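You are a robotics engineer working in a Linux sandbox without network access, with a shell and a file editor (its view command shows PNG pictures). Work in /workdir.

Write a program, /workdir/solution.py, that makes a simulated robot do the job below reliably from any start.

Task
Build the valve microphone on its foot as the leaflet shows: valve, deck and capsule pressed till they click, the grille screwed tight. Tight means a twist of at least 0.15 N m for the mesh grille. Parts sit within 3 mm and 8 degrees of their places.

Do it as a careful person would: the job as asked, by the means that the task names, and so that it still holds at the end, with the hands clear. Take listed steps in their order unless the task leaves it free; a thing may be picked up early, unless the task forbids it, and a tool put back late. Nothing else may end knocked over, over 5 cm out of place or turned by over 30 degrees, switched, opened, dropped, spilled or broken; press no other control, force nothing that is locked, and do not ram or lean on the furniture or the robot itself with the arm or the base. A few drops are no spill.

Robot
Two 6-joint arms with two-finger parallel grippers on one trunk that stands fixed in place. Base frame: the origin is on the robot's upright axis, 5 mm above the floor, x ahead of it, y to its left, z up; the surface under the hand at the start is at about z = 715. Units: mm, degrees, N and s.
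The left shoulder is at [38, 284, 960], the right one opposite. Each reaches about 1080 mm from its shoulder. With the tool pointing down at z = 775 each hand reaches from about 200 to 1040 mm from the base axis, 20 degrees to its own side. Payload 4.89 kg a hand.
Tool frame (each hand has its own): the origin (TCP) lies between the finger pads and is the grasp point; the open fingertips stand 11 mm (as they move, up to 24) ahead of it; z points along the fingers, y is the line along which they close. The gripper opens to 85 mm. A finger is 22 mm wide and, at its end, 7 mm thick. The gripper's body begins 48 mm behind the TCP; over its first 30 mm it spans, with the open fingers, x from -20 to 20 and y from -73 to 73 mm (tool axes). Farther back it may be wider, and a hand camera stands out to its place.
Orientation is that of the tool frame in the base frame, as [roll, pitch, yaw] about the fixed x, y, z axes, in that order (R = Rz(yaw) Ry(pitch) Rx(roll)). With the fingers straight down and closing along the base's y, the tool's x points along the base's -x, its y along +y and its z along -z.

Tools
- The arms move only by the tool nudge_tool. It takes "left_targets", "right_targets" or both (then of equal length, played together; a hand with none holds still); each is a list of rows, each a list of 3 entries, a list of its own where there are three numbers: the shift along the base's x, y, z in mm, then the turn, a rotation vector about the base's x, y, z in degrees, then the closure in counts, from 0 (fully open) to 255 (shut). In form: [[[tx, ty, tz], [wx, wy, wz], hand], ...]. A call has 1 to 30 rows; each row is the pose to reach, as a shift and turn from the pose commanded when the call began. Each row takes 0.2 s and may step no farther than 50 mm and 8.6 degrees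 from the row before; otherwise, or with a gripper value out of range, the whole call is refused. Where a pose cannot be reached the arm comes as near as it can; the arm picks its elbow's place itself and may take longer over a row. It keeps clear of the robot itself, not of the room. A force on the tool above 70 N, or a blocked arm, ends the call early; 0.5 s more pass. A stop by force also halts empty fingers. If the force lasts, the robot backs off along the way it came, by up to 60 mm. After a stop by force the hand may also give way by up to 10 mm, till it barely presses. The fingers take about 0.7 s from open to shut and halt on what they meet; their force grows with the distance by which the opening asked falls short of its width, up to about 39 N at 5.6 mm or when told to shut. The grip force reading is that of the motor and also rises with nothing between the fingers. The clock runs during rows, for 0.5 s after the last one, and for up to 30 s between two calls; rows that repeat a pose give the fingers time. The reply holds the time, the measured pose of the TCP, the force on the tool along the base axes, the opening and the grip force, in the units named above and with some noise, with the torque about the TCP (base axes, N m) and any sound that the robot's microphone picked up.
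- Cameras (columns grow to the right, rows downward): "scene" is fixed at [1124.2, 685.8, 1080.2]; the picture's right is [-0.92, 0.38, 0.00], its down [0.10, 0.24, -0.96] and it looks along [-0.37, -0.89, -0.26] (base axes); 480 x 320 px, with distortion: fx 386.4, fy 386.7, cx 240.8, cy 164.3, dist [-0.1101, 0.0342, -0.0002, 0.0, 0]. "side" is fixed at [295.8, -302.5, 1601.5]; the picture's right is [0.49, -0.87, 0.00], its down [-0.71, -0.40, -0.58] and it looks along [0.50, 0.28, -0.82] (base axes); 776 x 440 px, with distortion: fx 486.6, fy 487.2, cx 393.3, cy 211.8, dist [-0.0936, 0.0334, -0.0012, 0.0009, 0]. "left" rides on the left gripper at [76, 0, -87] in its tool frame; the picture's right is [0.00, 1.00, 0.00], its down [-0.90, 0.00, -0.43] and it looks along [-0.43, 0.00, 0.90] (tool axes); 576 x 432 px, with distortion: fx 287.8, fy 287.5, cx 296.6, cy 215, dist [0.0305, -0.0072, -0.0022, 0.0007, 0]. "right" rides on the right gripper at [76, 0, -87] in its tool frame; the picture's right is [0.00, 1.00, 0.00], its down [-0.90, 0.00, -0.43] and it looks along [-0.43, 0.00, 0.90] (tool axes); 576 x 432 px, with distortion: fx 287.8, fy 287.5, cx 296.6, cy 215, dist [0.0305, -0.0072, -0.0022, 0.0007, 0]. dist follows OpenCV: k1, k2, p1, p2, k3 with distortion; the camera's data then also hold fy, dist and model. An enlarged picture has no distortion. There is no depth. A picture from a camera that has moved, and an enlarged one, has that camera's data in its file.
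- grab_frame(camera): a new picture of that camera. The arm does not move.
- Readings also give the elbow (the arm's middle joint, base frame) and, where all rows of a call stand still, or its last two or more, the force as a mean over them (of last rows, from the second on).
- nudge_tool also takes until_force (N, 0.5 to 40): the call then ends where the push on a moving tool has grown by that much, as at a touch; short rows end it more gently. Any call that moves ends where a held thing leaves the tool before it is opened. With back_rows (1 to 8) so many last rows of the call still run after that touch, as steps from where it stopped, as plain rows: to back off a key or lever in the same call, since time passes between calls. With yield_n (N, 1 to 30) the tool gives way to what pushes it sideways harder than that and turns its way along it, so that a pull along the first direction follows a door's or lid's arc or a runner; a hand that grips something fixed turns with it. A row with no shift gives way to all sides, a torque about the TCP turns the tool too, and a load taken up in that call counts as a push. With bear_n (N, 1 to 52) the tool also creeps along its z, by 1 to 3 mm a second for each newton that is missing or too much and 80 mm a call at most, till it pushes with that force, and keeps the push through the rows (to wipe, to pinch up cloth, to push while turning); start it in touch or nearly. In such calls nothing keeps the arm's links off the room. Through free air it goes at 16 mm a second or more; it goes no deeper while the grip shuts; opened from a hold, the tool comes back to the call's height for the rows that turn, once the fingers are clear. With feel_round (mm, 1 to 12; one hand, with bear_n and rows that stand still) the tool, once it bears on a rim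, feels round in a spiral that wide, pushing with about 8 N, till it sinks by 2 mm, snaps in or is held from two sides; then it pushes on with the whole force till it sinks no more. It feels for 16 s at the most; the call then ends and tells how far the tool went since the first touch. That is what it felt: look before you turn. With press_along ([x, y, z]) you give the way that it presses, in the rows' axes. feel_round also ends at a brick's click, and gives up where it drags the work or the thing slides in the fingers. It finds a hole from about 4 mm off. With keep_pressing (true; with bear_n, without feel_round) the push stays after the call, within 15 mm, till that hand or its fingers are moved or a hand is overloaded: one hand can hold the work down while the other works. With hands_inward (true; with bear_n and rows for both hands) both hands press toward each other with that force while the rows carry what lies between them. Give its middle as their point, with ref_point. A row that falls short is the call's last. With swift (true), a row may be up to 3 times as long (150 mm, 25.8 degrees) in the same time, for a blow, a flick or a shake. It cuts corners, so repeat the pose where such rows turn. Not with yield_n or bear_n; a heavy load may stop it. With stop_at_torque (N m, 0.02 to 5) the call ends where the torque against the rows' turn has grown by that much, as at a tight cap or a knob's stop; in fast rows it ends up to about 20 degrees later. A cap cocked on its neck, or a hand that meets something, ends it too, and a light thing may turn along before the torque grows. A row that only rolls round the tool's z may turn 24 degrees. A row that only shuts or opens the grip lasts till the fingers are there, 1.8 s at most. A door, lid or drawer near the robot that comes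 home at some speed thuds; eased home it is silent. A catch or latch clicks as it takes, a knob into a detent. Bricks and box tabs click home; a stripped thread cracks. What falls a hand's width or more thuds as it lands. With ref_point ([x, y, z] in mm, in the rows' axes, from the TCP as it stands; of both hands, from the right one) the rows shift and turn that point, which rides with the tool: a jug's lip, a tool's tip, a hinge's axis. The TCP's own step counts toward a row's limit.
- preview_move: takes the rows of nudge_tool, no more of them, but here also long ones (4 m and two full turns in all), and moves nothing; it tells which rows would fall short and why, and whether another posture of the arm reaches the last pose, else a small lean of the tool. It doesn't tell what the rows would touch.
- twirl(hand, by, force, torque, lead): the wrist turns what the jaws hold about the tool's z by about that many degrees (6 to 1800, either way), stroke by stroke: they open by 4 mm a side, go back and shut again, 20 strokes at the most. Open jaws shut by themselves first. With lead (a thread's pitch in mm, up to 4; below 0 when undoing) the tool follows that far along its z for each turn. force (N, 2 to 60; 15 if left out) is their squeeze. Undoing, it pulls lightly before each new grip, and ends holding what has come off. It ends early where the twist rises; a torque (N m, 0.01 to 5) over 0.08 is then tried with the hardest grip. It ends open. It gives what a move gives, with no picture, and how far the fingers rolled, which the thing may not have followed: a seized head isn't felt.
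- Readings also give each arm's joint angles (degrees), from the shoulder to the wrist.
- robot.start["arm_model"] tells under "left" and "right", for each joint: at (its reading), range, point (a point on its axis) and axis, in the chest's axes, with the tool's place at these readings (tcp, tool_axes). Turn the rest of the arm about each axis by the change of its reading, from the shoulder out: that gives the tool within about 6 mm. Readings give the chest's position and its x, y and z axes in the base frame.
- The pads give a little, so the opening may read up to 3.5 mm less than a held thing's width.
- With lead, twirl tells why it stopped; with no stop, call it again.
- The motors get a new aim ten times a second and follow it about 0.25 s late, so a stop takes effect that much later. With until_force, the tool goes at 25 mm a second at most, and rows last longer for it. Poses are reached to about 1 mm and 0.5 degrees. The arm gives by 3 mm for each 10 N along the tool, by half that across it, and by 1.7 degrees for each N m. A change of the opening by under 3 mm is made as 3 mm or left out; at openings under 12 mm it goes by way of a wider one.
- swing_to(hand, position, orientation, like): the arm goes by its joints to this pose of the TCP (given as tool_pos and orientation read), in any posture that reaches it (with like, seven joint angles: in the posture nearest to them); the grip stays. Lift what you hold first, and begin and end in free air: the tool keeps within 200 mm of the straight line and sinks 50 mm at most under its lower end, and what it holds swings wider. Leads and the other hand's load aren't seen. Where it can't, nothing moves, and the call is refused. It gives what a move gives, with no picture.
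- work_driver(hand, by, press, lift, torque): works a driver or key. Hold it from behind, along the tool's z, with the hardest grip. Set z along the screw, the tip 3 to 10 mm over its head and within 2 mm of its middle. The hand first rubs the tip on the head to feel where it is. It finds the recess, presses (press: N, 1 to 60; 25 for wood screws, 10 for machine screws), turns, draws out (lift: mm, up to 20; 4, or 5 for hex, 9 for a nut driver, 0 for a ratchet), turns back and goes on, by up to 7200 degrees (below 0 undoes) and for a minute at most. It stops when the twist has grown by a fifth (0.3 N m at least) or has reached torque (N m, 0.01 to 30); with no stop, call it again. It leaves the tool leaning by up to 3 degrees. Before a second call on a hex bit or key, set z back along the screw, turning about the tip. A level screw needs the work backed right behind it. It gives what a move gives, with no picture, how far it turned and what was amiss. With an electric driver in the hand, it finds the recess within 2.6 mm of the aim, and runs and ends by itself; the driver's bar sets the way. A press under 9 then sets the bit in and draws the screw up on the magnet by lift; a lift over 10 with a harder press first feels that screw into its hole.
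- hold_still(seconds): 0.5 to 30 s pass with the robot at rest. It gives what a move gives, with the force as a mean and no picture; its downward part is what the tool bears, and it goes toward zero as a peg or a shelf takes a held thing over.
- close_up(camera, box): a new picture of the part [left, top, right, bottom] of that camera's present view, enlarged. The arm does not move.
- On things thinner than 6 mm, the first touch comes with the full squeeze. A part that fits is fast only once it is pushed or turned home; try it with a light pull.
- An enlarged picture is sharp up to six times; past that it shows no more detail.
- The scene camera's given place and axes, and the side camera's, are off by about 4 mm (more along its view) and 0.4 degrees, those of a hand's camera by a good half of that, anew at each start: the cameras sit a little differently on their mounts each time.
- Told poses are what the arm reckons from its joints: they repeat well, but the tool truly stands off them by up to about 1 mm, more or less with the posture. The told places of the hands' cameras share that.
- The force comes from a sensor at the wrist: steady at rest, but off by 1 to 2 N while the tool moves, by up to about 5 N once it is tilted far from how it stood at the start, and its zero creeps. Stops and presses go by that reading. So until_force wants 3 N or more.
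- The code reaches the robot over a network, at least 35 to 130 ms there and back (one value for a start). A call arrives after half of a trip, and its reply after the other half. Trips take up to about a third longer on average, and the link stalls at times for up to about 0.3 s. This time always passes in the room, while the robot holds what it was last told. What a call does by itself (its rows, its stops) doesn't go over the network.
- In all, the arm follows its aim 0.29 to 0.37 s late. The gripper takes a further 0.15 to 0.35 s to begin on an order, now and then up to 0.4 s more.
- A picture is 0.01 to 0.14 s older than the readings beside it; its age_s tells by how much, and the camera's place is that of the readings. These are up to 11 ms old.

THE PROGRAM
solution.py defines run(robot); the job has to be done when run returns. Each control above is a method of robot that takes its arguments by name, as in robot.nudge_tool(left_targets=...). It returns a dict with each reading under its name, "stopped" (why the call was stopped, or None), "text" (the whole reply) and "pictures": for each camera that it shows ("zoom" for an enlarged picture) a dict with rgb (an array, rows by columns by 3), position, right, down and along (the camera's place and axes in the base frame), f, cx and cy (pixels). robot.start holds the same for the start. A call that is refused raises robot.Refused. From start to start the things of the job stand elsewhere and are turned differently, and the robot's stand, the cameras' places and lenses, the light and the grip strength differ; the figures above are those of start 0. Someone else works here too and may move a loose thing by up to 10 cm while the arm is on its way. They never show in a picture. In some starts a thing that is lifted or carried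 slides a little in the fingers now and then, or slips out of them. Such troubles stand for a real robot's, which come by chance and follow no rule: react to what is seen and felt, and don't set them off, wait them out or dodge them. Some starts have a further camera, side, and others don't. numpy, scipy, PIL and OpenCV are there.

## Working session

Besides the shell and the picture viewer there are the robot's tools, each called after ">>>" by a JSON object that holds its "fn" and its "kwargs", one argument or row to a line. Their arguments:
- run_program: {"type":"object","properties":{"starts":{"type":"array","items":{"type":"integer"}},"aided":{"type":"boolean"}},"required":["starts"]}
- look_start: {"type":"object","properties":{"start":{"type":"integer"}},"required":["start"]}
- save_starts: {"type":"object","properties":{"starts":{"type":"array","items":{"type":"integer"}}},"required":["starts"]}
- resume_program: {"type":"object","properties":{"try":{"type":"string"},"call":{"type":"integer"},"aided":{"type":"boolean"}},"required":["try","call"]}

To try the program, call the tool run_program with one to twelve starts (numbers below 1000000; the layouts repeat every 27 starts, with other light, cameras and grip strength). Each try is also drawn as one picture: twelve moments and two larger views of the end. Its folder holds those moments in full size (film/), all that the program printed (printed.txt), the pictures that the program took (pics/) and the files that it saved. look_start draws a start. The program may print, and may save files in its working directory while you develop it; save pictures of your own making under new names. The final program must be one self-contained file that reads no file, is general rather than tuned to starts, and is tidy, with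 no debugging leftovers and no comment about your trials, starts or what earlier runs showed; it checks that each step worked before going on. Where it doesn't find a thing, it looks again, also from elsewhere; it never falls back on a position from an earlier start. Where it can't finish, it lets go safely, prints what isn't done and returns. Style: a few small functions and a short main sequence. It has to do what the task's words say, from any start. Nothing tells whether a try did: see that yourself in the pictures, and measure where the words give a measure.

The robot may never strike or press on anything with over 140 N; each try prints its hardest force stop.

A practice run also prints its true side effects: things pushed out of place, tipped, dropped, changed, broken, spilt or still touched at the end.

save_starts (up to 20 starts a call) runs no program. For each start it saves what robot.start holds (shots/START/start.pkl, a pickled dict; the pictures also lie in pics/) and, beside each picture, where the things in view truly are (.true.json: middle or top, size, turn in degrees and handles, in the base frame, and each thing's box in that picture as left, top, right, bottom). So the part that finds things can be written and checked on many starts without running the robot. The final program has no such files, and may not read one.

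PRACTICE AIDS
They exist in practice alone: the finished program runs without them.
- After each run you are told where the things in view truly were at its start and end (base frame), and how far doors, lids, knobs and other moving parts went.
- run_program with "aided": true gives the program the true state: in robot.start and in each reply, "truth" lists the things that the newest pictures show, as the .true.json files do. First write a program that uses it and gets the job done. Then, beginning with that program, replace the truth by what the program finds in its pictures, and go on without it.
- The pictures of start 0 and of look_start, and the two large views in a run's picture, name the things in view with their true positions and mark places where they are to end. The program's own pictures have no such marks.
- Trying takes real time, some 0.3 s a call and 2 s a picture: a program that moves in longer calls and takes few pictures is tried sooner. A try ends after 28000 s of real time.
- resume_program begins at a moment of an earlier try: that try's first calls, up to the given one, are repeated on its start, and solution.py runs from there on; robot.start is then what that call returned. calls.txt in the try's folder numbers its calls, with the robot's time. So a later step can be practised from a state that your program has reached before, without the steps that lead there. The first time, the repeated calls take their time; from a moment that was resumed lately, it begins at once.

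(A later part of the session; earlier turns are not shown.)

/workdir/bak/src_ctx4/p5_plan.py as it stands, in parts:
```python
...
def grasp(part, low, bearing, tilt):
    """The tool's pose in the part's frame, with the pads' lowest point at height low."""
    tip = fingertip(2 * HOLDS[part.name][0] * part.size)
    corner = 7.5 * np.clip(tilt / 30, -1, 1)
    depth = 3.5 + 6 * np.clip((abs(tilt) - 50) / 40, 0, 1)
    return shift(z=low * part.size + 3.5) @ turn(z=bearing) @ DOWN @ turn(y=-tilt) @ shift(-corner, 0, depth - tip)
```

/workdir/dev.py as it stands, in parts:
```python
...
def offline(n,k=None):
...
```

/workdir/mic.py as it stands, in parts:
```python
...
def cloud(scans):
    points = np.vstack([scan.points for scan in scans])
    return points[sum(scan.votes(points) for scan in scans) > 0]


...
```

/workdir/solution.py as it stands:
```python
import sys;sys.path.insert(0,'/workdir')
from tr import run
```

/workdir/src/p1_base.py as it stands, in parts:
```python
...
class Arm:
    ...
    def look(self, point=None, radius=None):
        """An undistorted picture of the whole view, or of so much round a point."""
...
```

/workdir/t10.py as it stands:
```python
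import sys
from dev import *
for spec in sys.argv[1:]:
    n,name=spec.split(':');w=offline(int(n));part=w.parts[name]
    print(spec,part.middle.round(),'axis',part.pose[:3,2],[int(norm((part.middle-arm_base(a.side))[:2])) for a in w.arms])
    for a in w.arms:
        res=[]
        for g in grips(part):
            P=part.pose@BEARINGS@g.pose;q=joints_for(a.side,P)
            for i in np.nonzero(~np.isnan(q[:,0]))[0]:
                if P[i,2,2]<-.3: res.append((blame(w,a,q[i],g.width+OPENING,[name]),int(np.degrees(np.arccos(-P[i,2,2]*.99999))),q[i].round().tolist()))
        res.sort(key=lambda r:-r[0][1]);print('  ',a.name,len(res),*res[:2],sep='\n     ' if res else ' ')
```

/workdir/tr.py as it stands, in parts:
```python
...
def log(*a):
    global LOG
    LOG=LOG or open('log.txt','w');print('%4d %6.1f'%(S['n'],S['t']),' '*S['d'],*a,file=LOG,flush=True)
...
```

```bash
cd /workdir && cut -c1-170 runs/024_start3/log.txt | grep -v "plan_grasp\|fetch\|let_go\|CHECK" | sed 's/  */ /g'
```

```text
 6 2.6 map_bench
 64 60.2 find_foot
 76 101.2 fit#2 find_foot foot 4 0.77 [-0.16 1.53 2.5 ] [ 0. -0.01 0.55] sw -0.02
 76 101.2 find_parts
 127 143.0 left 1.0412004515472988 {'foot': [766.0, 24.0, 807.0], 'ring': [591.0, 90.0, 743.0], 'foam': [664.0, -79.0, 765.0], 'tube': [506.0, -44.0, 769.0], 'deck': [9
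 128 158.8 ===== can
 128 158.8 = grip(tilt 0 cost 5)
 128 158.8 examine left can
 133 167.9 fit#4 examine can 2 0.83 [-0.11 -0.18 0.53] [ 0.32 -1.18 -0. ] sw -0.47
 133 167.9 fit#6 examine can 2 0.80 [ 0.11 -0.18 -0.54] [-0.36 -1.24 0. ] sw -0.50
 133 167.9 = grip(tilt 42 cost 16)
 133 167.9 pick left can grip(tilt 42 cost 16)
 136 176.1 fit#7 pick can 1 0.86 [ 0.47 0.12 -0.21] [ 0.11 0.32 -0. ] sw -0.24
 136 176.1 fit#9 pick can 3 0.80 [ 0.12 -0.06 -0.29] [-0.15 -0.07 -0. ] sw -0.44
 141 183.6 fit#10 check_hold can 1 0.78 [-0.07 -0.16 -0.5 ] [-0.41 -0.28 0. ] sw -0.49
 141 183.6 fit#11 check_hold can 1 0.82 [ 2.39 -0.23 -1.11] [-0.52 -0.82 0. ] sw -0.45
 141 183.6 insert left
 141 183.6 lower left
 144 187.8 fit#12 check_hold can 1 0.80 [ 0.53 0.02 -0.1 ] [-0.06 -0.39 0. ] sw -0.53
 144 187.8 fit#13 check_hold can 1 0.81 [ 0.63 0.01 -0.13] [-0.06 -0.4 0. ] sw -0.49
 145 187.8 fit#14 check_foot foot 1 0.84 [ 0.2 0.17 -0.06] [ 0. -0. 0.07] sw -0.00
 147 192.5 fit#15 check_hold can 1 0.69 [ 0.53 -0.06 -0.11] [-0.12 -0.24 0. ] sw -0.57
 147 192.5 fit#16 check_hold can 1 0.74 [ 1.17 -0.05 -0.29] [-0.06 -0.31 0. ] sw -0.53
 148 192.5 fit#17 check_foot foot 1 0.76 [ 0.09 -0.17 -0.37] [ 0. -0. -0.16] sw -0.00
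 150 195.1 > l {'until_force': 4} [758.0, 23.0, 835.4] F [1.6, 0.3, -0.5] M [0.03, 0.22, -0.04] w 22.0 stopped in row 5 (left hand): the force on th
 151 208.3 > l {'bear_n': 9, 'feel_round': 2} [758.4, 22.9, 829.3] F [1.0, 1.5, 0.7] M [-0.07, 0.11, -0.14] w 22.0 stopped in row 3 (left hand): it sank and bears aga
 152 209.6 > l {'until_force': 4} [758.3, 22.9, 829.4] F [1.0, 0.9, 0.8] M [-0.05, 0.13, -0.12] w 22.0 stopped in row 3 (left hand): the force on th
 152 209.6 = 1.00
 154 212.4 check_seat left can
 155 212.4 fit#18 check_seat can 1 0.91 [-1.5 0.06 0.12] [0.14 0.69 0. ] sw -0.34
 155 212.4 = 0.46
 155 212.4 = 0.46
 155 212.4 check_seat left can
 156 212.4 fit#19 check_seat can 1 0.91 [-0.25 0.01 0.13] [0.01 0.12 0. ] sw -0.30
 156 212.4 = 0.59
 157 213.7 ===== card
 157 213.7 = grip(tilt 0 cost 5)
 157 213.7 examine left card
 162 224.3 fit#21 examine card 2 0.80 [0.02 0.22 0.52] [ 0.4 -0.03 0. ] sw -0.43
 162 224.3 fit#23 keyed card 2 0.88 [0. 0.01 0.01] [0.05 0.02 1.79] sw -0.43
 162 224.3 = grip(tilt 0 cost 5)
 162 224.3 pick left card grip(tilt 0 cost 5)
 165 228.9 fit#24 pick card 1 0.92 [-0.12 0.04 0.02] [ 0.06 -0.16 0.12] sw -0.46
 165 228.9 fit#26 pick card 3 0.89 [-0.05 0.02 0.02] [-0. -0.1 0.09] sw -0.44
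 170 236.3 fit#27 check_hold card 1 0.82 [-0.13 0.06 -0.24] [0.24 0.12 0.25] sw -0.50
 170 236.3 fit#28 check_hold card 1 0.82 [-0.07 0.06 -0.34] [0.29 0.12 0.27] sw -0.44
 170 236.3 insert left
 170 236.3 lower left
 173 240.8 fit#29 check_hold card 1 0.79 [ 0.07 0.03 -0.08] [ 0.1 -0.01 0.18] sw -0.53
 173 240.8 fit#30 check_hold card 1 0.79 [ 0.09 0.03 -0.11] [ 0.13 -0.01 0.19] sw -0.50
 174 240.8 fit#31 check_foot foot 1 0.79 [-0.57 -0.15 0.11] [ 0. 0. -0.2] sw 0.00
 176 242.2 fit#32 check_hold card 1 0.77 [-0. 0. 0.01] [ 0.04 0. -0.01] sw -0.52
 176 242.2 fit#33 check_hold card 1 0.77 [-0.01 -0. 0.02] [ 0.05 0.01 -0. ] sw -0.53
 177 242.2 fit#34 check_foot foot 1 0.81 [-0.02 0.18 0.23] [0. 0. 0.12] sw 0.00
 179 244.8 > l {'until_force': 4} [765.7, 23.7, 906.1] F [-0.6, 0.8, 0.7] M [-0.09, 0.05, 0.02] w 24.5 stopped in row 4 (left hand): the force on th
 180 250.3 > l {'bear_n': 9, 'feel_round': 2} [765.7, 23.7, 842.3] F [0.2, -0.2, 0.8] M [0.06, 0.0, 0.01] w 24.5 stopped in row 3 (left hand): it sank and bears again
 181 251.5 > l {'until_force': 4} [765.6, 23.7, 842.3] F [0.2, -0.2, 1.3] M [0.04, 0.03, 0.01] w 24.5 stopped in row 3 (left hand): the force on th
 181 251.5 = 1.00
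 183 254.4 check_seat left card
 184 254.4 fit#35 check_seat card 1 0.89 [ 0.23 -0.14 0.09] [-0.07 0.27 0. ] sw -0.54
 184 254.4 = 0.40
 184 254.4 = 0.40
 184 254.4 check_seat left card
 185 254.4 fit#36 check_seat card 1 0.88 [-0.04 0.02 0.03] [-0.05 0.05 0. ] sw -0.53
 185 254.4 = 0.43
 186 255.7 ===== valve
 186 255.7 = grip(tilt 0 cost 7)
 186 255.7 examine left valve
 192 270.7 fit#38 examine valve 2 0.90 [0.05 0.46 0.39] [0.02 0.08 0. ] sw -0.20
 192 270.7 = grip(tilt 0 cost 7)
 192 270.7 pick left valve grip(tilt 0 cost 7)
 195 274.7 fit#39 pick valve 1 0.88 [ 0.17 -0.16 0.03] [-0. -0.17 -0. ] sw -0.24
 195 274.7 fit#41 pick valve 3 0.88 [ 0.01 -0.07 0.09] [-0.02 -0.01 0. ] sw -0.41
 200 282.0 fit#42 check_hold valve 1 0.68 [ 0.26 -0.04 -0.72] [-0.23 0.1 -0. ] sw -0.62
 200 282.0 fit#43 check_hold valve 1 0.69 [ 0.54 -0.03 -1.15] [-0.24 0.19 -0. ] sw -0.42
 200 282.0 insert left
 200 282.0 lower left
 203 286.4 fit#44 check_hold valve 1 0.74 [-0.05 0. 0.14] [-0.13 -0.16 -0. ] sw -0.58
 203 286.4 fit#45 check_hold valve 1 0.74 [-0.1 0. 0.24] [-0.13 -0.18 -0. ] sw -0.62
 204 286.4 fit#46 check_foot foot 1 0.78 [ 0.07 -0.09 0.48] [ 0. 0. -0.3] sw 0.00
 206 289.9 fit#47 check_hold valve 1 0.67 [-0.12 0.01 0.12] [ 0.04 0.1 -0. ] sw -0.54
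 206 289.9 fit#48 check_hold valve 1 0.67 [-0.15 0.01 0.15] [0.05 0.12 0. ] sw -0.58
 207 289.9 fit#49 check_foot foot 1 0.73 [-0.05 -0.15 -0.17] [-0. 0. 0.2] sw 0.00
 209 293.3 > l {'until_force': 4} [766.9, 23.3, 861.2] F [0.5, 0.1, 0.9] M [-0.02, 0.05, 0.0] w 18.5 stopped in row 8 (left hand): the force on th
 209 293.3 = 1.00
 211 296.1 check_seat left valve
 212 296.1 fit#50 check_seat valve 1 0.82 [ 0.04 -0.19 0.93] [-0.23 -0.17 0. ] sw -0.54
 212 296.1 = 2.37
 212 296.1 = 2.37
 212 296.1 press left valve
 215 302.3 > l {'until_force': 4} [766.6, 23.0, 887.6] F [0.0, 0.2, 1.4] M [-0.02, 0.01, 0.01] w 0.0 stopped in row 14 (left hand): the force on t
 216 304.6 > l {'bear_n': 12} [766.8, 22.9, 886.9] F [0.2, 0.3, 10.6] M [-0.03, 0.04, 0.0] w 0.0 
 217 306.9 > l {'bear_n': 20} [767.1, 23.0, 886.5] F [-0.5, -0.4, 20.8] M [0.04, -0.07, 0.02] w 0.0 
 218 309.1 > l {'bear_n': 28} [766.8, 23.5, 885.2] F [-0.3, -0.5, 28.3] M [0.04, 0.0, 0.01] w 0.0 heard: snap
 220 312.4 check_seat left valve
 221 312.4 fit#51 check_seat valve 1 0.80 [-0.69 0.24 -1.33] [-0.58 0.71 -0. ] sw -0.51
 221 312.4 = 1.04
 222 313.6 ===== deck
 222 313.6 = grip(tilt 15 cost 10)
 222 313.6 examine left deck
 228 328.8 fit#53 examine deck 2 0.95 [ 0.13 -0.15 0.03] [-0.01 -1.97 0. ] sw -0.22
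 228 328.8 fit#55 examine deck 2 0.68 [-0.12 -0.15 -0.05] [-0. -1.97 -0. ] sw -0.25
 228 328.8 = grip(tilt 15 cost 9)
 228 328.8 pick left deck grip(tilt 15 cost 9)
 231 335.1 fit#56 pick deck 1 0.93 [-0.19 -0.12 -0.21] [0.23 0.09 0. ] sw -0.24
 231 335.1 fit#58 pick deck 3 0.93 [ 0.02 0. -0.33] [ 0.23 -0.06 0. ] sw -0.15
 236 343.1 fit#59 check_hold deck 1 0.81 [-0.06 0.11 -0.57] [0.1 0.14 0. ] sw -0.27
 236 343.1 fit#60 check_hold deck 1 0.81 [ 0.07 0.12 -0.69] [0.1 0.13 0. ] sw -0.15
 236 343.1 show_underside left
 239 353.1 fit#61 show_underside deck 1 0.62 [ 0.52 -0.81 -1.86] [-0.33 0.08 0. ] sw -0.21
 239 353.1 fit#62 keyed deck 1 0.78 [-0. 0. -0.07] [ 0.06 -0.02 -0.29] sw -0.21
 240 362.1 insert left
 240 362.1 lower left
 243 365.9 fit#63 check_hold deck 1 0.86 [-0.32 0.03 -0.03] [ 0.18 -2.25 0. ] sw -0.26
 243 365.9 fit#64 check_hold deck 1 0.86 [-0.32 0.03 -0.03] [ 0.2 -2.27 0. ] sw -0.27
 244 365.9 fit#65 check_foot foot 1 0.81 [ 0.11 0.23 -0.03] [-0. 0. 0.16] sw -0.00
 246 367.3 fit#66 check_hold deck 1 0.84 [-0.01 0.01 -0.01] [ 0.05 0.03 -0. ] sw -0.26
 246 367.3 fit#67 check_hold deck 1 0.84 [-0.01 0.01 -0.01] [ 0.05 0.03 -0. ] sw -0.26
 247 367.3 fit#68 check_foot foot 1 0.78 [0.01 0.05 0.26] [-0. 0. 0.32] sw 0.00
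 249 370.3 > l {'until_force': 4} [766.3, 23.9, 900.2] F [-0.4, -0.3, 1.9] M [0.08, -0.06, 0.04] w 40.8 stopped in row 6 (left hand): the force on th
 249 370.3 = 1.00
 251 373.1 check_seat left deck
 252 373.1 fit#69 check_seat deck 1 0.94 [-0.39 -0.04 0.36] [-0.08 -0.52 0. ] sw -0.24
 252 373.1 = 0.68
 252 373.1 = 0.68
 252 373.1 press left deck
 255 379.7 > l {'until_force': 4} [766.4, 24.1, 914.8] F [-0.5, 0.4, 1.4] M [-0.06, -0.04, 0.01] w 0.0 stopped in row 14 (left hand): the force on t
 256 382.0 > l {'bear_n': 12} [766.2, 23.8, 913.9] F [-1.7, 1.8, 13.2] M [-0.02, 0.17, 0.01] w 0.0 heard: snap
 258 385.2 check_seat left deck
 259 385.2 fit#70 check_seat deck 1 0.95 [-0.05 -0.07 -1.05] [-0.09 0.09 -0. ] sw -0.25
 259 385.2 = -0.36
 260 386.5 ===== capsule
 260 386.5 = grip(tilt 30 cost 12)
 260 386.5 examine left capsule
 266 400.5 fit#72 examine capsule 2 0.88 [-0.06 -0.11 0.72] [ 0.82 -1.1 -0. ] sw -0.28
 266 400.5 = grip(tilt 30 cost 16)
 266 400.5 pick left capsule grip(tilt 30 cost 16)
 269 405.0 fit#73 pick capsule 1 0.87 [-0.1 0.04 -0.43] [ 0.08 -0.17 0. ] sw -0.44
 269 405.0 fit#75 pick capsule 3 0.83 [ 0.12 0.02 -0.48] [ 0.16 -0.23 0. ] sw -0.28
 274 412.6 fit#76 check_hold capsule 1 0.75 [ 0.19 -0.02 -0.53] [0.05 0.28 0. ] sw -0.37
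 274 412.6 fit#77 check_hold capsule 1 0.74 [ 0.32 -0.02 -0.61] [0.06 0.28 0. ] sw -0.28
 274 412.6 insert left
 274 412.6 lower left
 277 416.4 fit#78 check_hold capsule 1 0.81 [0.05 0.03 0. ] [ 0.03 -0.12 0. ] sw -0.38
 277 416.4 fit#79 check_hold capsule 1 0.81 [0.06 0.02 0. ] [ 0.02 -0.14 0. ] sw -0.37
 278 416.4 fit#80 check_foot foot 1 0.81 [ 0.37 -0.26 -0.94] [-0. -0. 0.1] sw -0.00
 280 418.2 fit#81 check_hold capsule 1 0.83 [-0.01 -0. 0.02] [-0.03 -0.07 -0. ] sw -0.37
 280 418.2 fit#82 check_hold capsule 1 0.83 [-0.01 -0. 0.02] [-0.03 -0.07 -0. ] sw -0.38
 281 418.2 fit#83 check_foot foot 1 0.80 [ 0.24 0.24 -0.97] [-0. -0. 0.04] sw -0.00
 283 421.3 > l {'until_force': 4} [763.0, 24.9, 918.2] F [0.7, 0.4, 2.4] M [0.02, 0.17, -0.05] w 31.2 stopped in row 7 (left hand): the force on th
 283 421.3 = 1.00
 285 424.3 check_seat left capsule
 286 424.3 fit#84 check_seat capsule 1 0.92 [-0.16 0.02 0.38] [-0.38 -0.5 -0. ] sw -0.35
 286 424.3 = 2.16
 286 424.3 = 2.16
 286 424.3 press left capsule
 289 431.3 > l {'until_force': 4} [765.7, 23.7, 927.5] F [-1.1, 0.7, 1.2] M [-0.11, -0.11, 0.02] w 0.0 stopped in row 14 (left hand): the force on t
 290 433.6 > l {'bear_n': 12} [765.7, 23.7, 927.4] F [-4.7, 3.0, 11.8] M [0.03, 0.12, 0.0] w 0.0 
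 291 435.9 > l {'bear_n': 20} [765.7, 23.6, 927.3] F [-6.5, 3.7, 20.7] M [0.1, 0.16, -0.01] w 0.0 
 292 438.2 > l {'bear_n': 28} [765.8, 23.6, 927.2] F [-7.3, 4.2, 27.6] M [0.12, 0.22, -0.01] w 0.0 
 293 440.5 > l {'bear_n': 36} [765.9, 23.6, 927.0] F [-6.7, 3.5, 37.0] M [0.12, 0.24, -0.01] w 0.0 
 294 442.8 > l {'bear_n': 44} [766.1, 23.6, 926.1] F [-9.5, 5.4, 43.9] M [0.2, 0.42, -0.01] w 0.0 heard: snap
 296 446.0 check_seat left capsule
 297 446.0 fit#85 check_seat capsule 1 0.84 [ 0.04 -0.15 -0.8 ] [-0.05 0.16 -0. ] sw -0.36
 297 446.0 = 1.36
 298 447.3 ===== ring
 298 447.3 = grip(tilt 15 cost 11)
 298 447.3 examine left ring
 303 456.0 fit#87 examine ring 2 0.87 [-0.01 -0.05 -0.03] [-0.08 0.07 -0. ] sw -0.20
 303 456.0 = grip(tilt 42 cost 19)
 303 456.0 pick left ring grip(tilt 42 cost 19)
 306 462.6 fit#88 pick ring 1 0.92 [-0.14 -0.14 -0.1 ] [-0.05 0.18 0. ] sw -0.13
 306 462.6 fit#90 pick ring 3 0.88 [-0.06 -0.01 -0.15] [-0.02 0.12 0. ] sw -0.12
 311 470.6 fit#91 check_hold ring 1 0.92 [ 0.06 0.03 -0.13] [-0.03 0.09 -0. ] sw -0.14
 311 470.6 fit#92 check_hold ring 1 0.92 [ 0.08 0.03 -0.14] [-0.03 0.09 -0. ] sw -0.12
 311 470.6 insert left
 311 470.6 lower left
 314 474.8 fit#93 check_hold ring 1 0.89 [ 0.04 -0.01 -0. ] [ 0.02 -0.03 0. ] sw -0.14
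 314 474.8 fit#94 check_hold ring 1 0.89 [ 0.04 -0.01 -0. ] [ 0.02 -0.03 0. ] sw -0.14
 315 474.8 fit#95 check_foot foot 1 0.79 [ 0.45 -0.27 -0.95] [ 0. -0. -0.49] sw -0.00
 317 476.7 fit#96 check_hold ring 1 0.85 [ 0.06 0. -0.01] [ 0.01 -0.03 0. ] sw -0.14
 317 476.7 fit#97 check_hold ring 1 0.85 [ 0.07 0. -0.01] [ 0.01 -0.03 0. ] sw -0.14
 318 476.7 fit#98 check_foot foot 1 0.75 [-0.17 0.08 -0.56] [ 0. -0. 0.09] sw -0.00
 320 480.4 > l {'until_force': 4} [761.2, 24.1, 900.9] F [2.1, 0.1, 0.6] M [0.04, 0.31, -0.07] w 49.2 stopped in row 9 (left hand): the force on th
 321 493.1 > l {'bear_n': 9, 'feel_round': 2} [761.5, 24.3, 820.9] F [1.1, 0.6, 0.8] M [0.01, 0.21, -0.08] w 49.2 
 322 494.8 > l {'until_force': 4} [761.5, 24.2, 811.6] F [-1.4, 1.4, 2.5] M [0.02, 0.3, -0.09] w 49.2 stopped in row 6 (left hand): the force on th
 323 512.3 > l {'bear_n': 9, 'feel_round': 2} [760.7, 25.4, 806.8] F [-6.3, 8.1, 7.9] M [0.03, 0.25, -0.1] w 48.8 
 324 513.5 > l {'until_force': 4} [760.7, 25.3, 806.8] F [-4.7, 3.7, 2.6] M [0.09, 0.24, -0.03] w 48.8 stopped in row 3 (left hand): the force on th
 324 513.5 = 1.00
 326 516.5 check_seat left ring
 327 516.5 fit#99 check_seat ring 1 0.82 [ 0.11 -0.05 0.49] [-0.14 1.36 -0. ] sw -0.16
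 327 516.5 = 0.80
 327 516.5 = 0.80
 327 516.5 check_seat left ring
 328 516.5 fit#100 check_seat ring 1 0.83 [-0.01 0.02 -0.05] [0.01 0.02 0. ] sw -0.15
 328 516.5 = 0.75
 329 517.9 ===== tube
 329 517.9 = grip(tilt 0 cost 5)
 329 517.9 examine left tube
 334 527.6 fit#102 examine tube 2 0.93 [-0.24 -0.16 -0.35] [ 0.03 0.03 -0. ] sw -0.11
 334 527.6 = grip(tilt 0 cost 7)
 334 527.6 pick left tube grip(tilt 0 cost 7)
 338 537.3 fit#103 pick tube 1 0.92 [ 0.08 -0.03 0.17] [ 0.01 -0.04 -0. ] sw 0.00
 338 537.3 fit#105 pick tube 3 0.92 [ 0.04 -0.01 0.12] [ 0. 0. -0.] sw -0.09
 343 545.2 fit#106 check_hold tube 1 0.85 [-0.4 0.02 -0.25] [-0. 0.08 0. ] sw -0.16
 343 545.2 fit#107 check_hold tube 1 0.85 [-0.35 0.02 -0.33] [-0. 0.08 0. ] sw -0.09
 343 545.2 insert left
 343 545.2 lower left
 346 549.4 fit#108 check_hold tube 1 0.84 [-0.03 -0.01 -0.02] [-0.02 0.02 0. ] sw -0.16
 346 549.4 fit#109 check_hold tube 1 0.84 [-0.03 -0.01 -0.03] [-0.02 0.02 0. ] sw -0.16
 347 549.4 fit#110 check_foot foot 1 0.79 [ 0.17 1.1 -0.32] [-0. -0. 0.31] sw -0.00
 349 551.4 fit#111 check_hold tube 1 0.80 [-0.03 0. 0.02] [-0. 0.02 -0. ] sw -0.16
 349 551.4 fit#112 check_hold tube 1 0.79 [-0.13 -0.01 0.06] [-0.02 0.11 -0. ] sw -0.16
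 350 551.4 fit#113 check_foot foot 1 0.76 [ 0.05 -0.29 -0.26] [-0. 0. -0.71] sw -0.00
 353 562.3 > l {'until_force': 4} [767.5, 23.6, 867.8] F [-1.1, 0.3, 1.0] M [-0.03, -0.14, 0.01] w 49.5 stopped in row 12 (left hand): the force on t
 353 562.3 = 1.00
 355 565.1 check_seat left tube
 356 565.1 fit#114 check_seat tube 1 0.84 [-0.18 -0.15 0.2 ] [-0.08 -0.01 -0. ] sw -0.16
 356 565.1 = 0.75
 356 565.1 = 0.75
 356 565.1 check_seat left tube
 357 565.1 fit#115 check_seat tube 1 0.83 [-0.02 -0.05 -0.02] [0.02 0.02 0. ] sw -0.17
 357 565.1 = 0.72
 358 566.5 ===== grille
 358 566.5 = grip(tilt 0 cost 5)
 358 566.5 examine left grille
 363 576.6 fit#117 examine grille 2 0.70 [-0.29 0.03 -0.2 ] [ 0.18 0.05 -0. ] sw -0.21
 363 576.6 = grip(tilt 0 cost 5)
 363 576.6 pick left grille grip(tilt 0 cost 5)
 367 587.8 fit#118 pick grille 1 0.73 [ 0.1 -0.04 0.03] [ 0.1 -0.01 -0. ] sw -0.22
 367 587.8 fit#120 pick grille 3 0.71 [ 0.03 -0.02 0.07] [ 0.02 0.01 -0. ] sw -0.24
 371 596.0 > l {} [509.1, 49.7, 806.6] F [0.0, 0.2, 0.0] M [-0.04, -0.01, -0.01] w 37.2 stopped in row 3 (left hand): the held thing left the tool; the commanded pose
 371 596.0 !! Trouble stopped in row 3 (left hand): the held thing left the tool; the commanded pose is now the measured one
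 371 596.0 Traceback (most recent call last):
 File "/workdir/tr.py", line 67, in run
 try: mic.run(robot)
 ~~~~~~~^^^^^^^
 File "/workdir/mic.py", line 1464, in run
 build_in(world, name)
 ~~~~~~~~^^^^^^^^^^^^^
 File "/workdir/tr.py", line 65, in build_in
 log('=====',name);S['world']=world;return build0(world,name)
 ~~~~~~^^^^^^^^^^^^
 File "/workdir/mic.py", line 1440, in build_in
 ~~~~~^^^^^^^^^^^^^
 File "/workdir/tr.py", line 33, in g
 r=f(*a,**k)
 return pick(world, arm, part, grip, views)
 File "/workdir/tr.py", line 33, in g
 r=f(*a,**k)
 File "/workdir/mic.py", line 1219, in pick
 arm.go(shift(z=headroom(world, part.pose)) @ arm.pose, mm=15)
 ~~~~~~^^^^^^^^^^^^^^^^^^^^^^^^^^^^^^^^^^^^^^^^^^^^^^^^^^^^^^^
 File "/workdir/mic.py", line 195, in go
 unhindered(self.move(goal, mm, **options))
 ~~~~~~~~~~^^^^^^^^^^^^^^^^^^^^^^^^^^^^^^^^
 File "/workdir/mic.py", line 150, in unhindered
 raise Trouble(reply['stopped'])
mic.Trouble: stopped in row 3 (left hand): the held thing left the tool; the commanded pose is now the measured one
```

```bash
cd /workdir
python3 -c "
from dev import *
import matplotlib
" 2>&1 | tail -1
cat > t11.py <<'E'
from dev import *
ims=[]
for n in (6,11,1):
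    w=offline(n);P=cloud(w.scans);P=P[(P[:,0]<650)&(P[:,1]<-130)&(P[:,1]>-560)&(P[:,2]>w.table+90)]
    col=cv2.applyColorMap(((P[:,2]-800)/650*255).clip(0,255).astype('u1')[:,None],cv2.COLORMAP_JET)[:,0]
    a=np.zeros((700,430,3),'u1');b=a.copy()
    a[(700-P[:,0]).astype(int),(-130-P[:,1]).astype(int)]=col
    b[(1500-P[:,2]).astype(int).clip(0,699),(-130-P[:,1]).astype(int)]=col
    for y in range(-500,-150,50):
        for im in(a,b): im[::6,-130-y]=120;cv2.putText(im,str(y),(-130-y-15,12),0,.35,(255,255,255))
    for z in range(900,1500,100): cv2.putText(b,str(z),(0,1500-z),0,.35,(255,255,255))
    for z in range(300,700,100): cv2.putText(a,str(z),(0,700-z),0,.35,(255,255,255))
    ims.append(np.vstack([a[:420],b]))
cv2.imwrite('v/a.png',np.hstack(ims))
E
python3 t11.py
```

```text
ModuleNotFoundError: No module named 'matplotlib'
```

View /workdir/v/a.png

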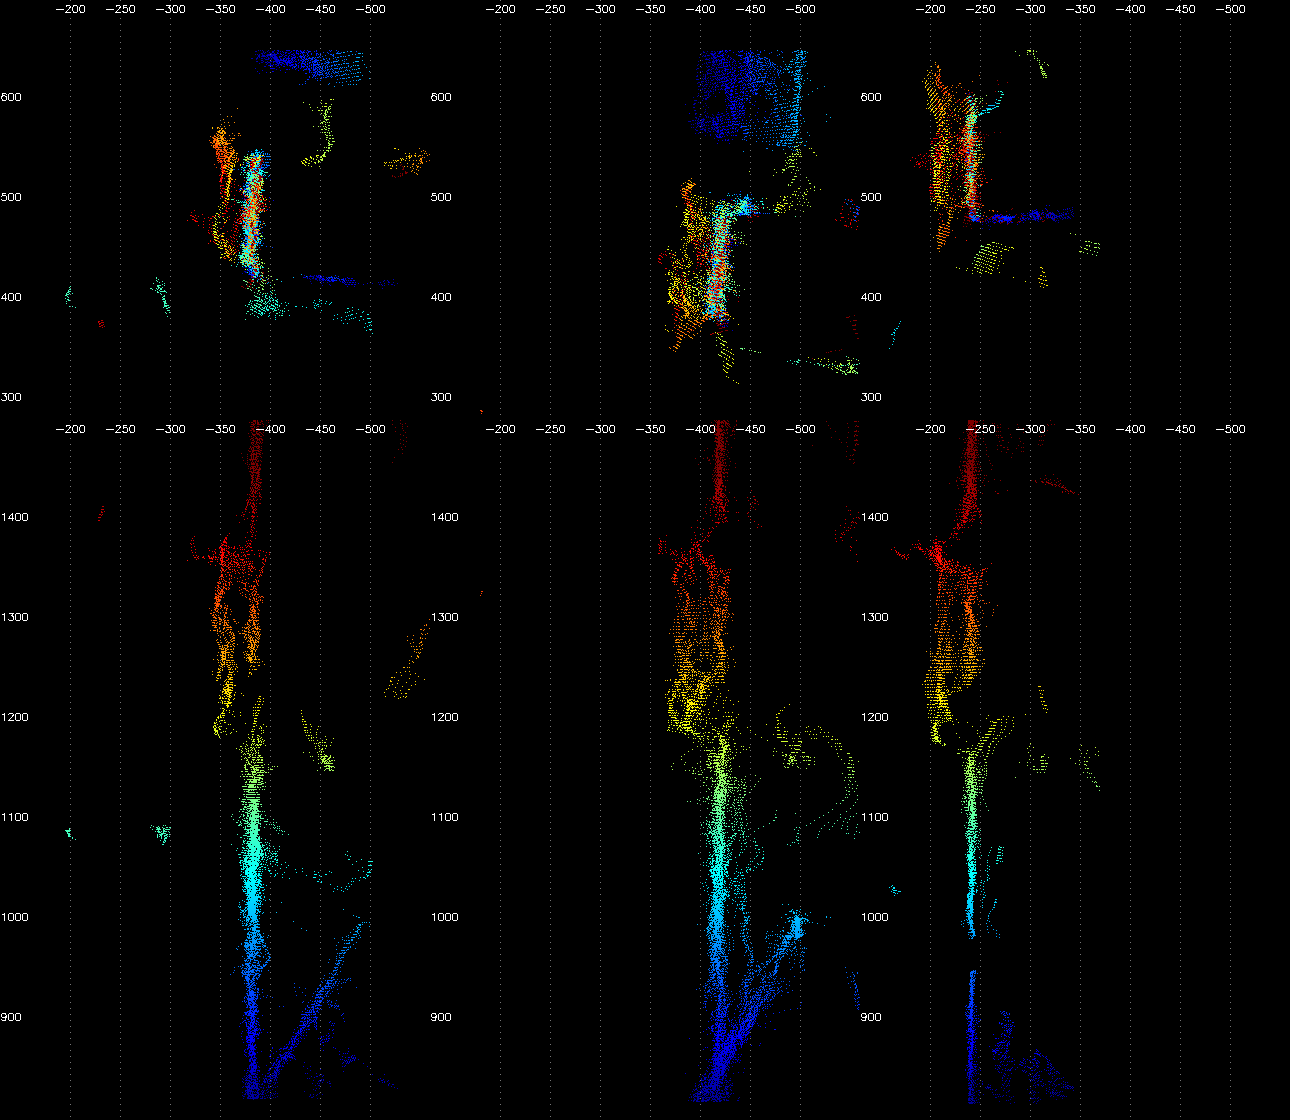

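```bash
cd /workdir && ls && wc -l src/*.py && cat src/p1_base.py
```

```text
CK
__pycache__
bak
ck
data
dbg1.py
dev.py
ex1.py
ex3.py
lay.py
mic.py
mk.py
mont.py
o1
o2
old
pics
runs
sc1.py
shots
solution.py
src
st1.py
st2.py
start0
t10.py
t11.py
t6.py
t7.py
t8.py
t9.py
top.py
tr.py
v
vm.py
vm2.py
vs.py
  236 src/p1_base.py
  146 src/p2_shapes.py
  177 src/p3_fit.py
   98 src/p4_stereo.py
  156 src/p5_plan.py
  128 src/p6_find.py
  111 src/p7_survey.py
  116 src/p8_grasp.py
  296 src/p9_job.py
 1464 total
import collections
import contextlib
import copy
import functools
import itertools
import re

import cv2
import numpy as np
from numpy.linalg import inv, norm
from scipy import ndimage
from scipy.spatial import cKDTree
from scipy.spatial.transform import Rotation


class Trouble(Exception):
    """A step did not work."""


class NoWay(Trouble):
    """A move could not be planned."""


class Lost(Trouble):
    """A part is not where it was thought to be."""


# ---------------------------------------------------------------- poses (4 x 4, mm, degrees)

def frame(position=(0, 0, 0), axes=np.eye(3)):
    pose = np.eye(4)
    pose[:3, :3], pose[:3, 3] = axes, position
    return pose


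def shift(x=0, y=0, z=0):
    return frame((x, y, z))


def turn(x=0, y=0, z=0):
    return frame(axes=Rotation.from_rotvec((x, y, z), degrees=True).as_matrix())


def step(six):
    return shift(*six[:3]) @ turn(*six[3:6])


def apply(pose, points):
    return points @ np.swapaxes(pose[..., :3, :3], -1, -2) + pose[..., None, :3, 3]


def unit(v):
    return v / (norm(v, axis=-1, keepdims=True) + 1e-12)


def difference(start, goal):
    """The shift and the rotation vector, in base axes, that lead from start to goal."""
    rotation = Rotation.from_matrix(goal[:3, :3] @ start[:3, :3].T)
    return goal[:3, 3] - start[:3, 3], rotation.as_rotvec(degrees=True)


def between(start, goal, mm=45, degrees=8):
    """Poses on the straight way to goal, without start."""
    move, rotation = difference(start, goal)
    n = int(np.ceil(max(norm(move) / mm, norm(rotation) / degrees, 1)))
    return [frame(start[:3, 3] + move * k, turn(*rotation * k)[:3, :3] @ start[:3, :3])
            for k in np.arange(1, n + 1) / n]


DOWN = turn(y=180)
UP = np.array([0, 0, 1.0])


# ---------------------------------------------------------------- the arms

SIDES = {'left': 1, 'right': -1}
UPPER_ARM, FOREARM, WRIST_STEP, WRIST_SIDE, HAND_LENGTH = 425, 392, 100, 134, 242
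JOINT_RANGE = np.array([[-160, -85, 20, -55, 25, -166], [160, 105, 156, 260, 155, 166]])


def arm_base(side):
    return np.array([60, 420 * side, 960.0])


def arm_plane(heading):
    zero = np.zeros_like(heading)
    return (np.stack([np.cos(heading), np.sin(heading), zero], -1),
            np.stack([-np.sin(heading), np.cos(heading), zero], -1))


def dot(a, b):
    return (a * b).sum(-1)


def joints_for(side, poses, leeway=0):
    """Joint angles that reach the tool poses, NaN where none do."""
    x, y, z, at = (poses[..., :3, k] for k in range(4))
    wrist = at - HAND_LENGTH * z - arm_base(side)
    with np.errstate(invalid='ignore'):
        heading = (np.arctan2(wrist[..., 1], wrist[..., 0])
                   + side * np.arcsin(WRIST_SIDE / norm(wrist[..., :2], axis=-1)))
        ahead, across = arm_plane(heading)
        link = unit(np.cross(z, across))
        out, up = dot(wrist - WRIST_STEP * link, ahead), (wrist - WRIST_STEP * link)[..., 2]
        elbow = np.arccos((out ** 2 + up ** 2 - UPPER_ARM ** 2 - FOREARM ** 2) / (2 * UPPER_ARM * FOREARM))
        lift = np.arctan2(out, up) - np.arctan2(FOREARM * np.sin(elbow), UPPER_ARM + FOREARM * np.cos(elbow))
        q = np.degrees(np.stack([
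            -side * heading, lift, elbow, lift + elbow + np.arctan2(link[..., 2], dot(link, ahead)),
            np.arccos(side * dot(z, across)), np.arctan2(-side * dot(y, link), -dot(x, link))], -1))
        within = ((q >= JOINT_RANGE[0] - leeway) & (q <= JOINT_RANGE[1] + leeway)).all(-1, keepdims=True)
    return np.where(within, q, np.nan)


def chain(side, joints):
    """The tool poses at these joint angles, and the points along the arm from base to wrist."""
    q = np.radians(np.moveaxis(joints, -1, 0))[..., None]
    ahead, across = arm_plane(-side * q[0, ..., 0])
    inward = -side * across
    base = arm_base(side) + 0 * ahead
    elbow = base + UPPER_ARM * (np.sin(q[1]) * ahead + np.cos(q[1]) * UP)
    end = elbow + FOREARM * (np.sin(q[1] + q[2]) * ahead + np.cos(q[1] + q[2]) * UP)
    link = np.cos(q[3] - q[1] - q[2]) * ahead + np.sin(q[3] - q[1] - q[2]) * UP
    wrist = end + WRIST_STEP * link + WRIST_SIDE * inward
    z = side * np.cos(q[4]) * across + np.sin(q[4]) * np.cross(across, link)
    x = -np.cos(q[5]) * link + side * np.sin(q[5]) * np.cross(z, link)
    poses = np.zeros(z.shape[:-1] + (4, 4))
    poses[..., :3, :] = np.stack([x, np.cross(z, x), z, wrist + HAND_LENGTH * z], -1)
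    poses[..., 3, 3] = 1
    points = [base, base + 138 * inward, elbow + 138 * inward, elbow + 7 * inward, end + 7 * inward,
              end + WRIST_SIDE * inward, wrist, wrist + 140 * z]
    return poses, np.stack(points, -2)


def fingertip(width):
    """How far the fingertips stand ahead of the TCP at this opening."""
    return np.sqrt(57.15 ** 2 - (width / 2 - 4.9) ** 2) - 32.04


def camera_pose(picture):
    axes = np.array([picture[k] for k in ('right', 'down', 'along')], float).T
    return frame(picture['position'], Rotation.from_matrix(axes).as_matrix())


def lens_matrix(picture):
    return np.array([[picture['f'], 0, picture['cx']], [0, picture['f'], picture['cy']], [0, 0, 1]])


def unhindered(reply):
    if reply['stopped']:
        raise Trouble(reply['stopped'])


class Arm:
    """An arm with its camera; part is what it holds, and held the pose of that in the tool frame."""

    def __init__(self, robot, name):
        self.robot, self.name, self.side = robot, name, SIDES[name]
        self.closure, self.clicks, self.part, self.held = 0, 0, None, None
        self.read(robot.start)
        self.lens = robot.start['pictures'][name]
        self.eye = self.told_eye = inv(self.pose) @ camera_pose(self.lens)

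    def read(self, reply):
        axes = Rotation.from_euler('xyz', reply[self.name + '_orientation'], degrees=True).as_matrix()
        self.stand(frame(reply[self.name + '_tool_pos'], axes))
        self.width = reply[self.name + '_width']
        self.force = np.array(reply[self.name + '_contact_force'])
        self.torque = np.array(reply[self.name + '_wrist_torque'])
        self.clicks += bool(re.search('heard:.*(snap|click)', reply['text']))
        return reply

    def stand(self, pose):
        self.pose = pose
        if self.part:
            self.part.pose = pose @ self.held

    @property
    def joints(self):
        return joints_for(self.side, self.pose, leeway=30)

    def follow(self, poses, degrees=8.5, **options):
        """Go through the poses, up to the first stop; gives the last reply."""
        while True:
            poses = between(self.pose, poses[0], 49, degrees) + list(poses[1:])
            rows = [[*(v.tolist() for v in difference(self.pose, pose)), self.closure] for pose in poses[:30]]
            reply, poses = self.read(self.robot.nudge_tool(**{self.name + '_targets': rows}, **options)), poses[30:]
            if reply['stopped'] or not poses:
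                return reply

    def move(self, goal, mm=45, **options):
        return self.follow(between(self.pose, goal, mm), **options)

    def go(self, goal, mm=45, **options):
        """A straight move on which nothing should be met."""
        unhindered(self.move(goal, mm, **options))

    def ease(self, goal, **options):
        """Come down on the goal in rows that are short enough to leave no lag, yet not skipped."""
        poses = between(self.pose, shift(z=5) @ goal, 12) if self.pose[2, 3] > goal[2, 3] + 7 else []
        unhindered(self.follow(poses + [shift(z=2.4) @ goal, goal], **options))

    def bear(self, poses, force, **options):
        """Go through the poses while pushing down with this force."""
        return self.follow(poses, bear_n=force, press_along=[0, 0, -1], **options)

    def open_to(self, width):
        self.closure = int(np.clip(round((85 - width) * 3), 0, 255))
        return self.follow([self.pose])

    def photograph(self, box):
        picture = self.robot.close_up(camera=self.name, box=[int(v) for v in box])['pictures']['zoom']
        self.stand(camera_pose(picture) @ inv(self.told_eye))
        return View(picture['rgb'], lens_matrix(picture), self.pose, self.eye)

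    def look(self, point=None, radius=None):
        """An undistorted picture of the whole view, or of so much round a point."""
        size = np.array(self.lens['rgb'].shape[1::-1])
        middle, half = size / 2, size / 2
        if point is not None:
            seen = lens_matrix(self.lens) @ apply(inv(self.pose @ self.eye), np.array([point]))[0]
            half = half * np.clip(2 * radius * self.lens['f'] / seen[2] / size[1], 1 / 6, 1)
            middle = np.clip(seen[:2] / seen[2], half, size - half)
        return self.photograph([*(middle - half), *(middle + half)])

    def look_closely(self):
        """The view above the fingers at three times the size, put together from enlarged pictures."""
        whole, size = self.look(), np.array(self.lens['rgb'].shape[1::-1])
        enlarge, shape = np.diag([3.0, 3, 1]), (3 * whole.size[0], 2 * whole.size[1])
        rgb = cv2.warpAffine(whole.rgb, enlarge[:2], shape, borderMode=cv2.BORDER_REPLICATE)
        for corner in itertools.product((0, 0.32, 0.64), (0, 0.32)):
            tile = self.photograph([*(size * corner), *(size * np.add(corner, 0.36))])
            warp = (enlarge @ whole.matrix @ inv(tile.matrix))[:2]
            inside = cv2.warpAffine(np.ones(tile.size[::-1], 'u1'), warp, shape, flags=cv2.INTER_NEAREST) > 0
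            patch = cv2.warpAffine(tile.rgb, warp, shape, borderMode=cv2.BORDER_REPLICATE)[inside]
            rgb[inside] = np.minimum(patch * (rgb[inside].mean(0) / patch.mean(0)), 255)
        return View(rgb, enlarge @ whole.matrix, self.pose, self.eye)
```

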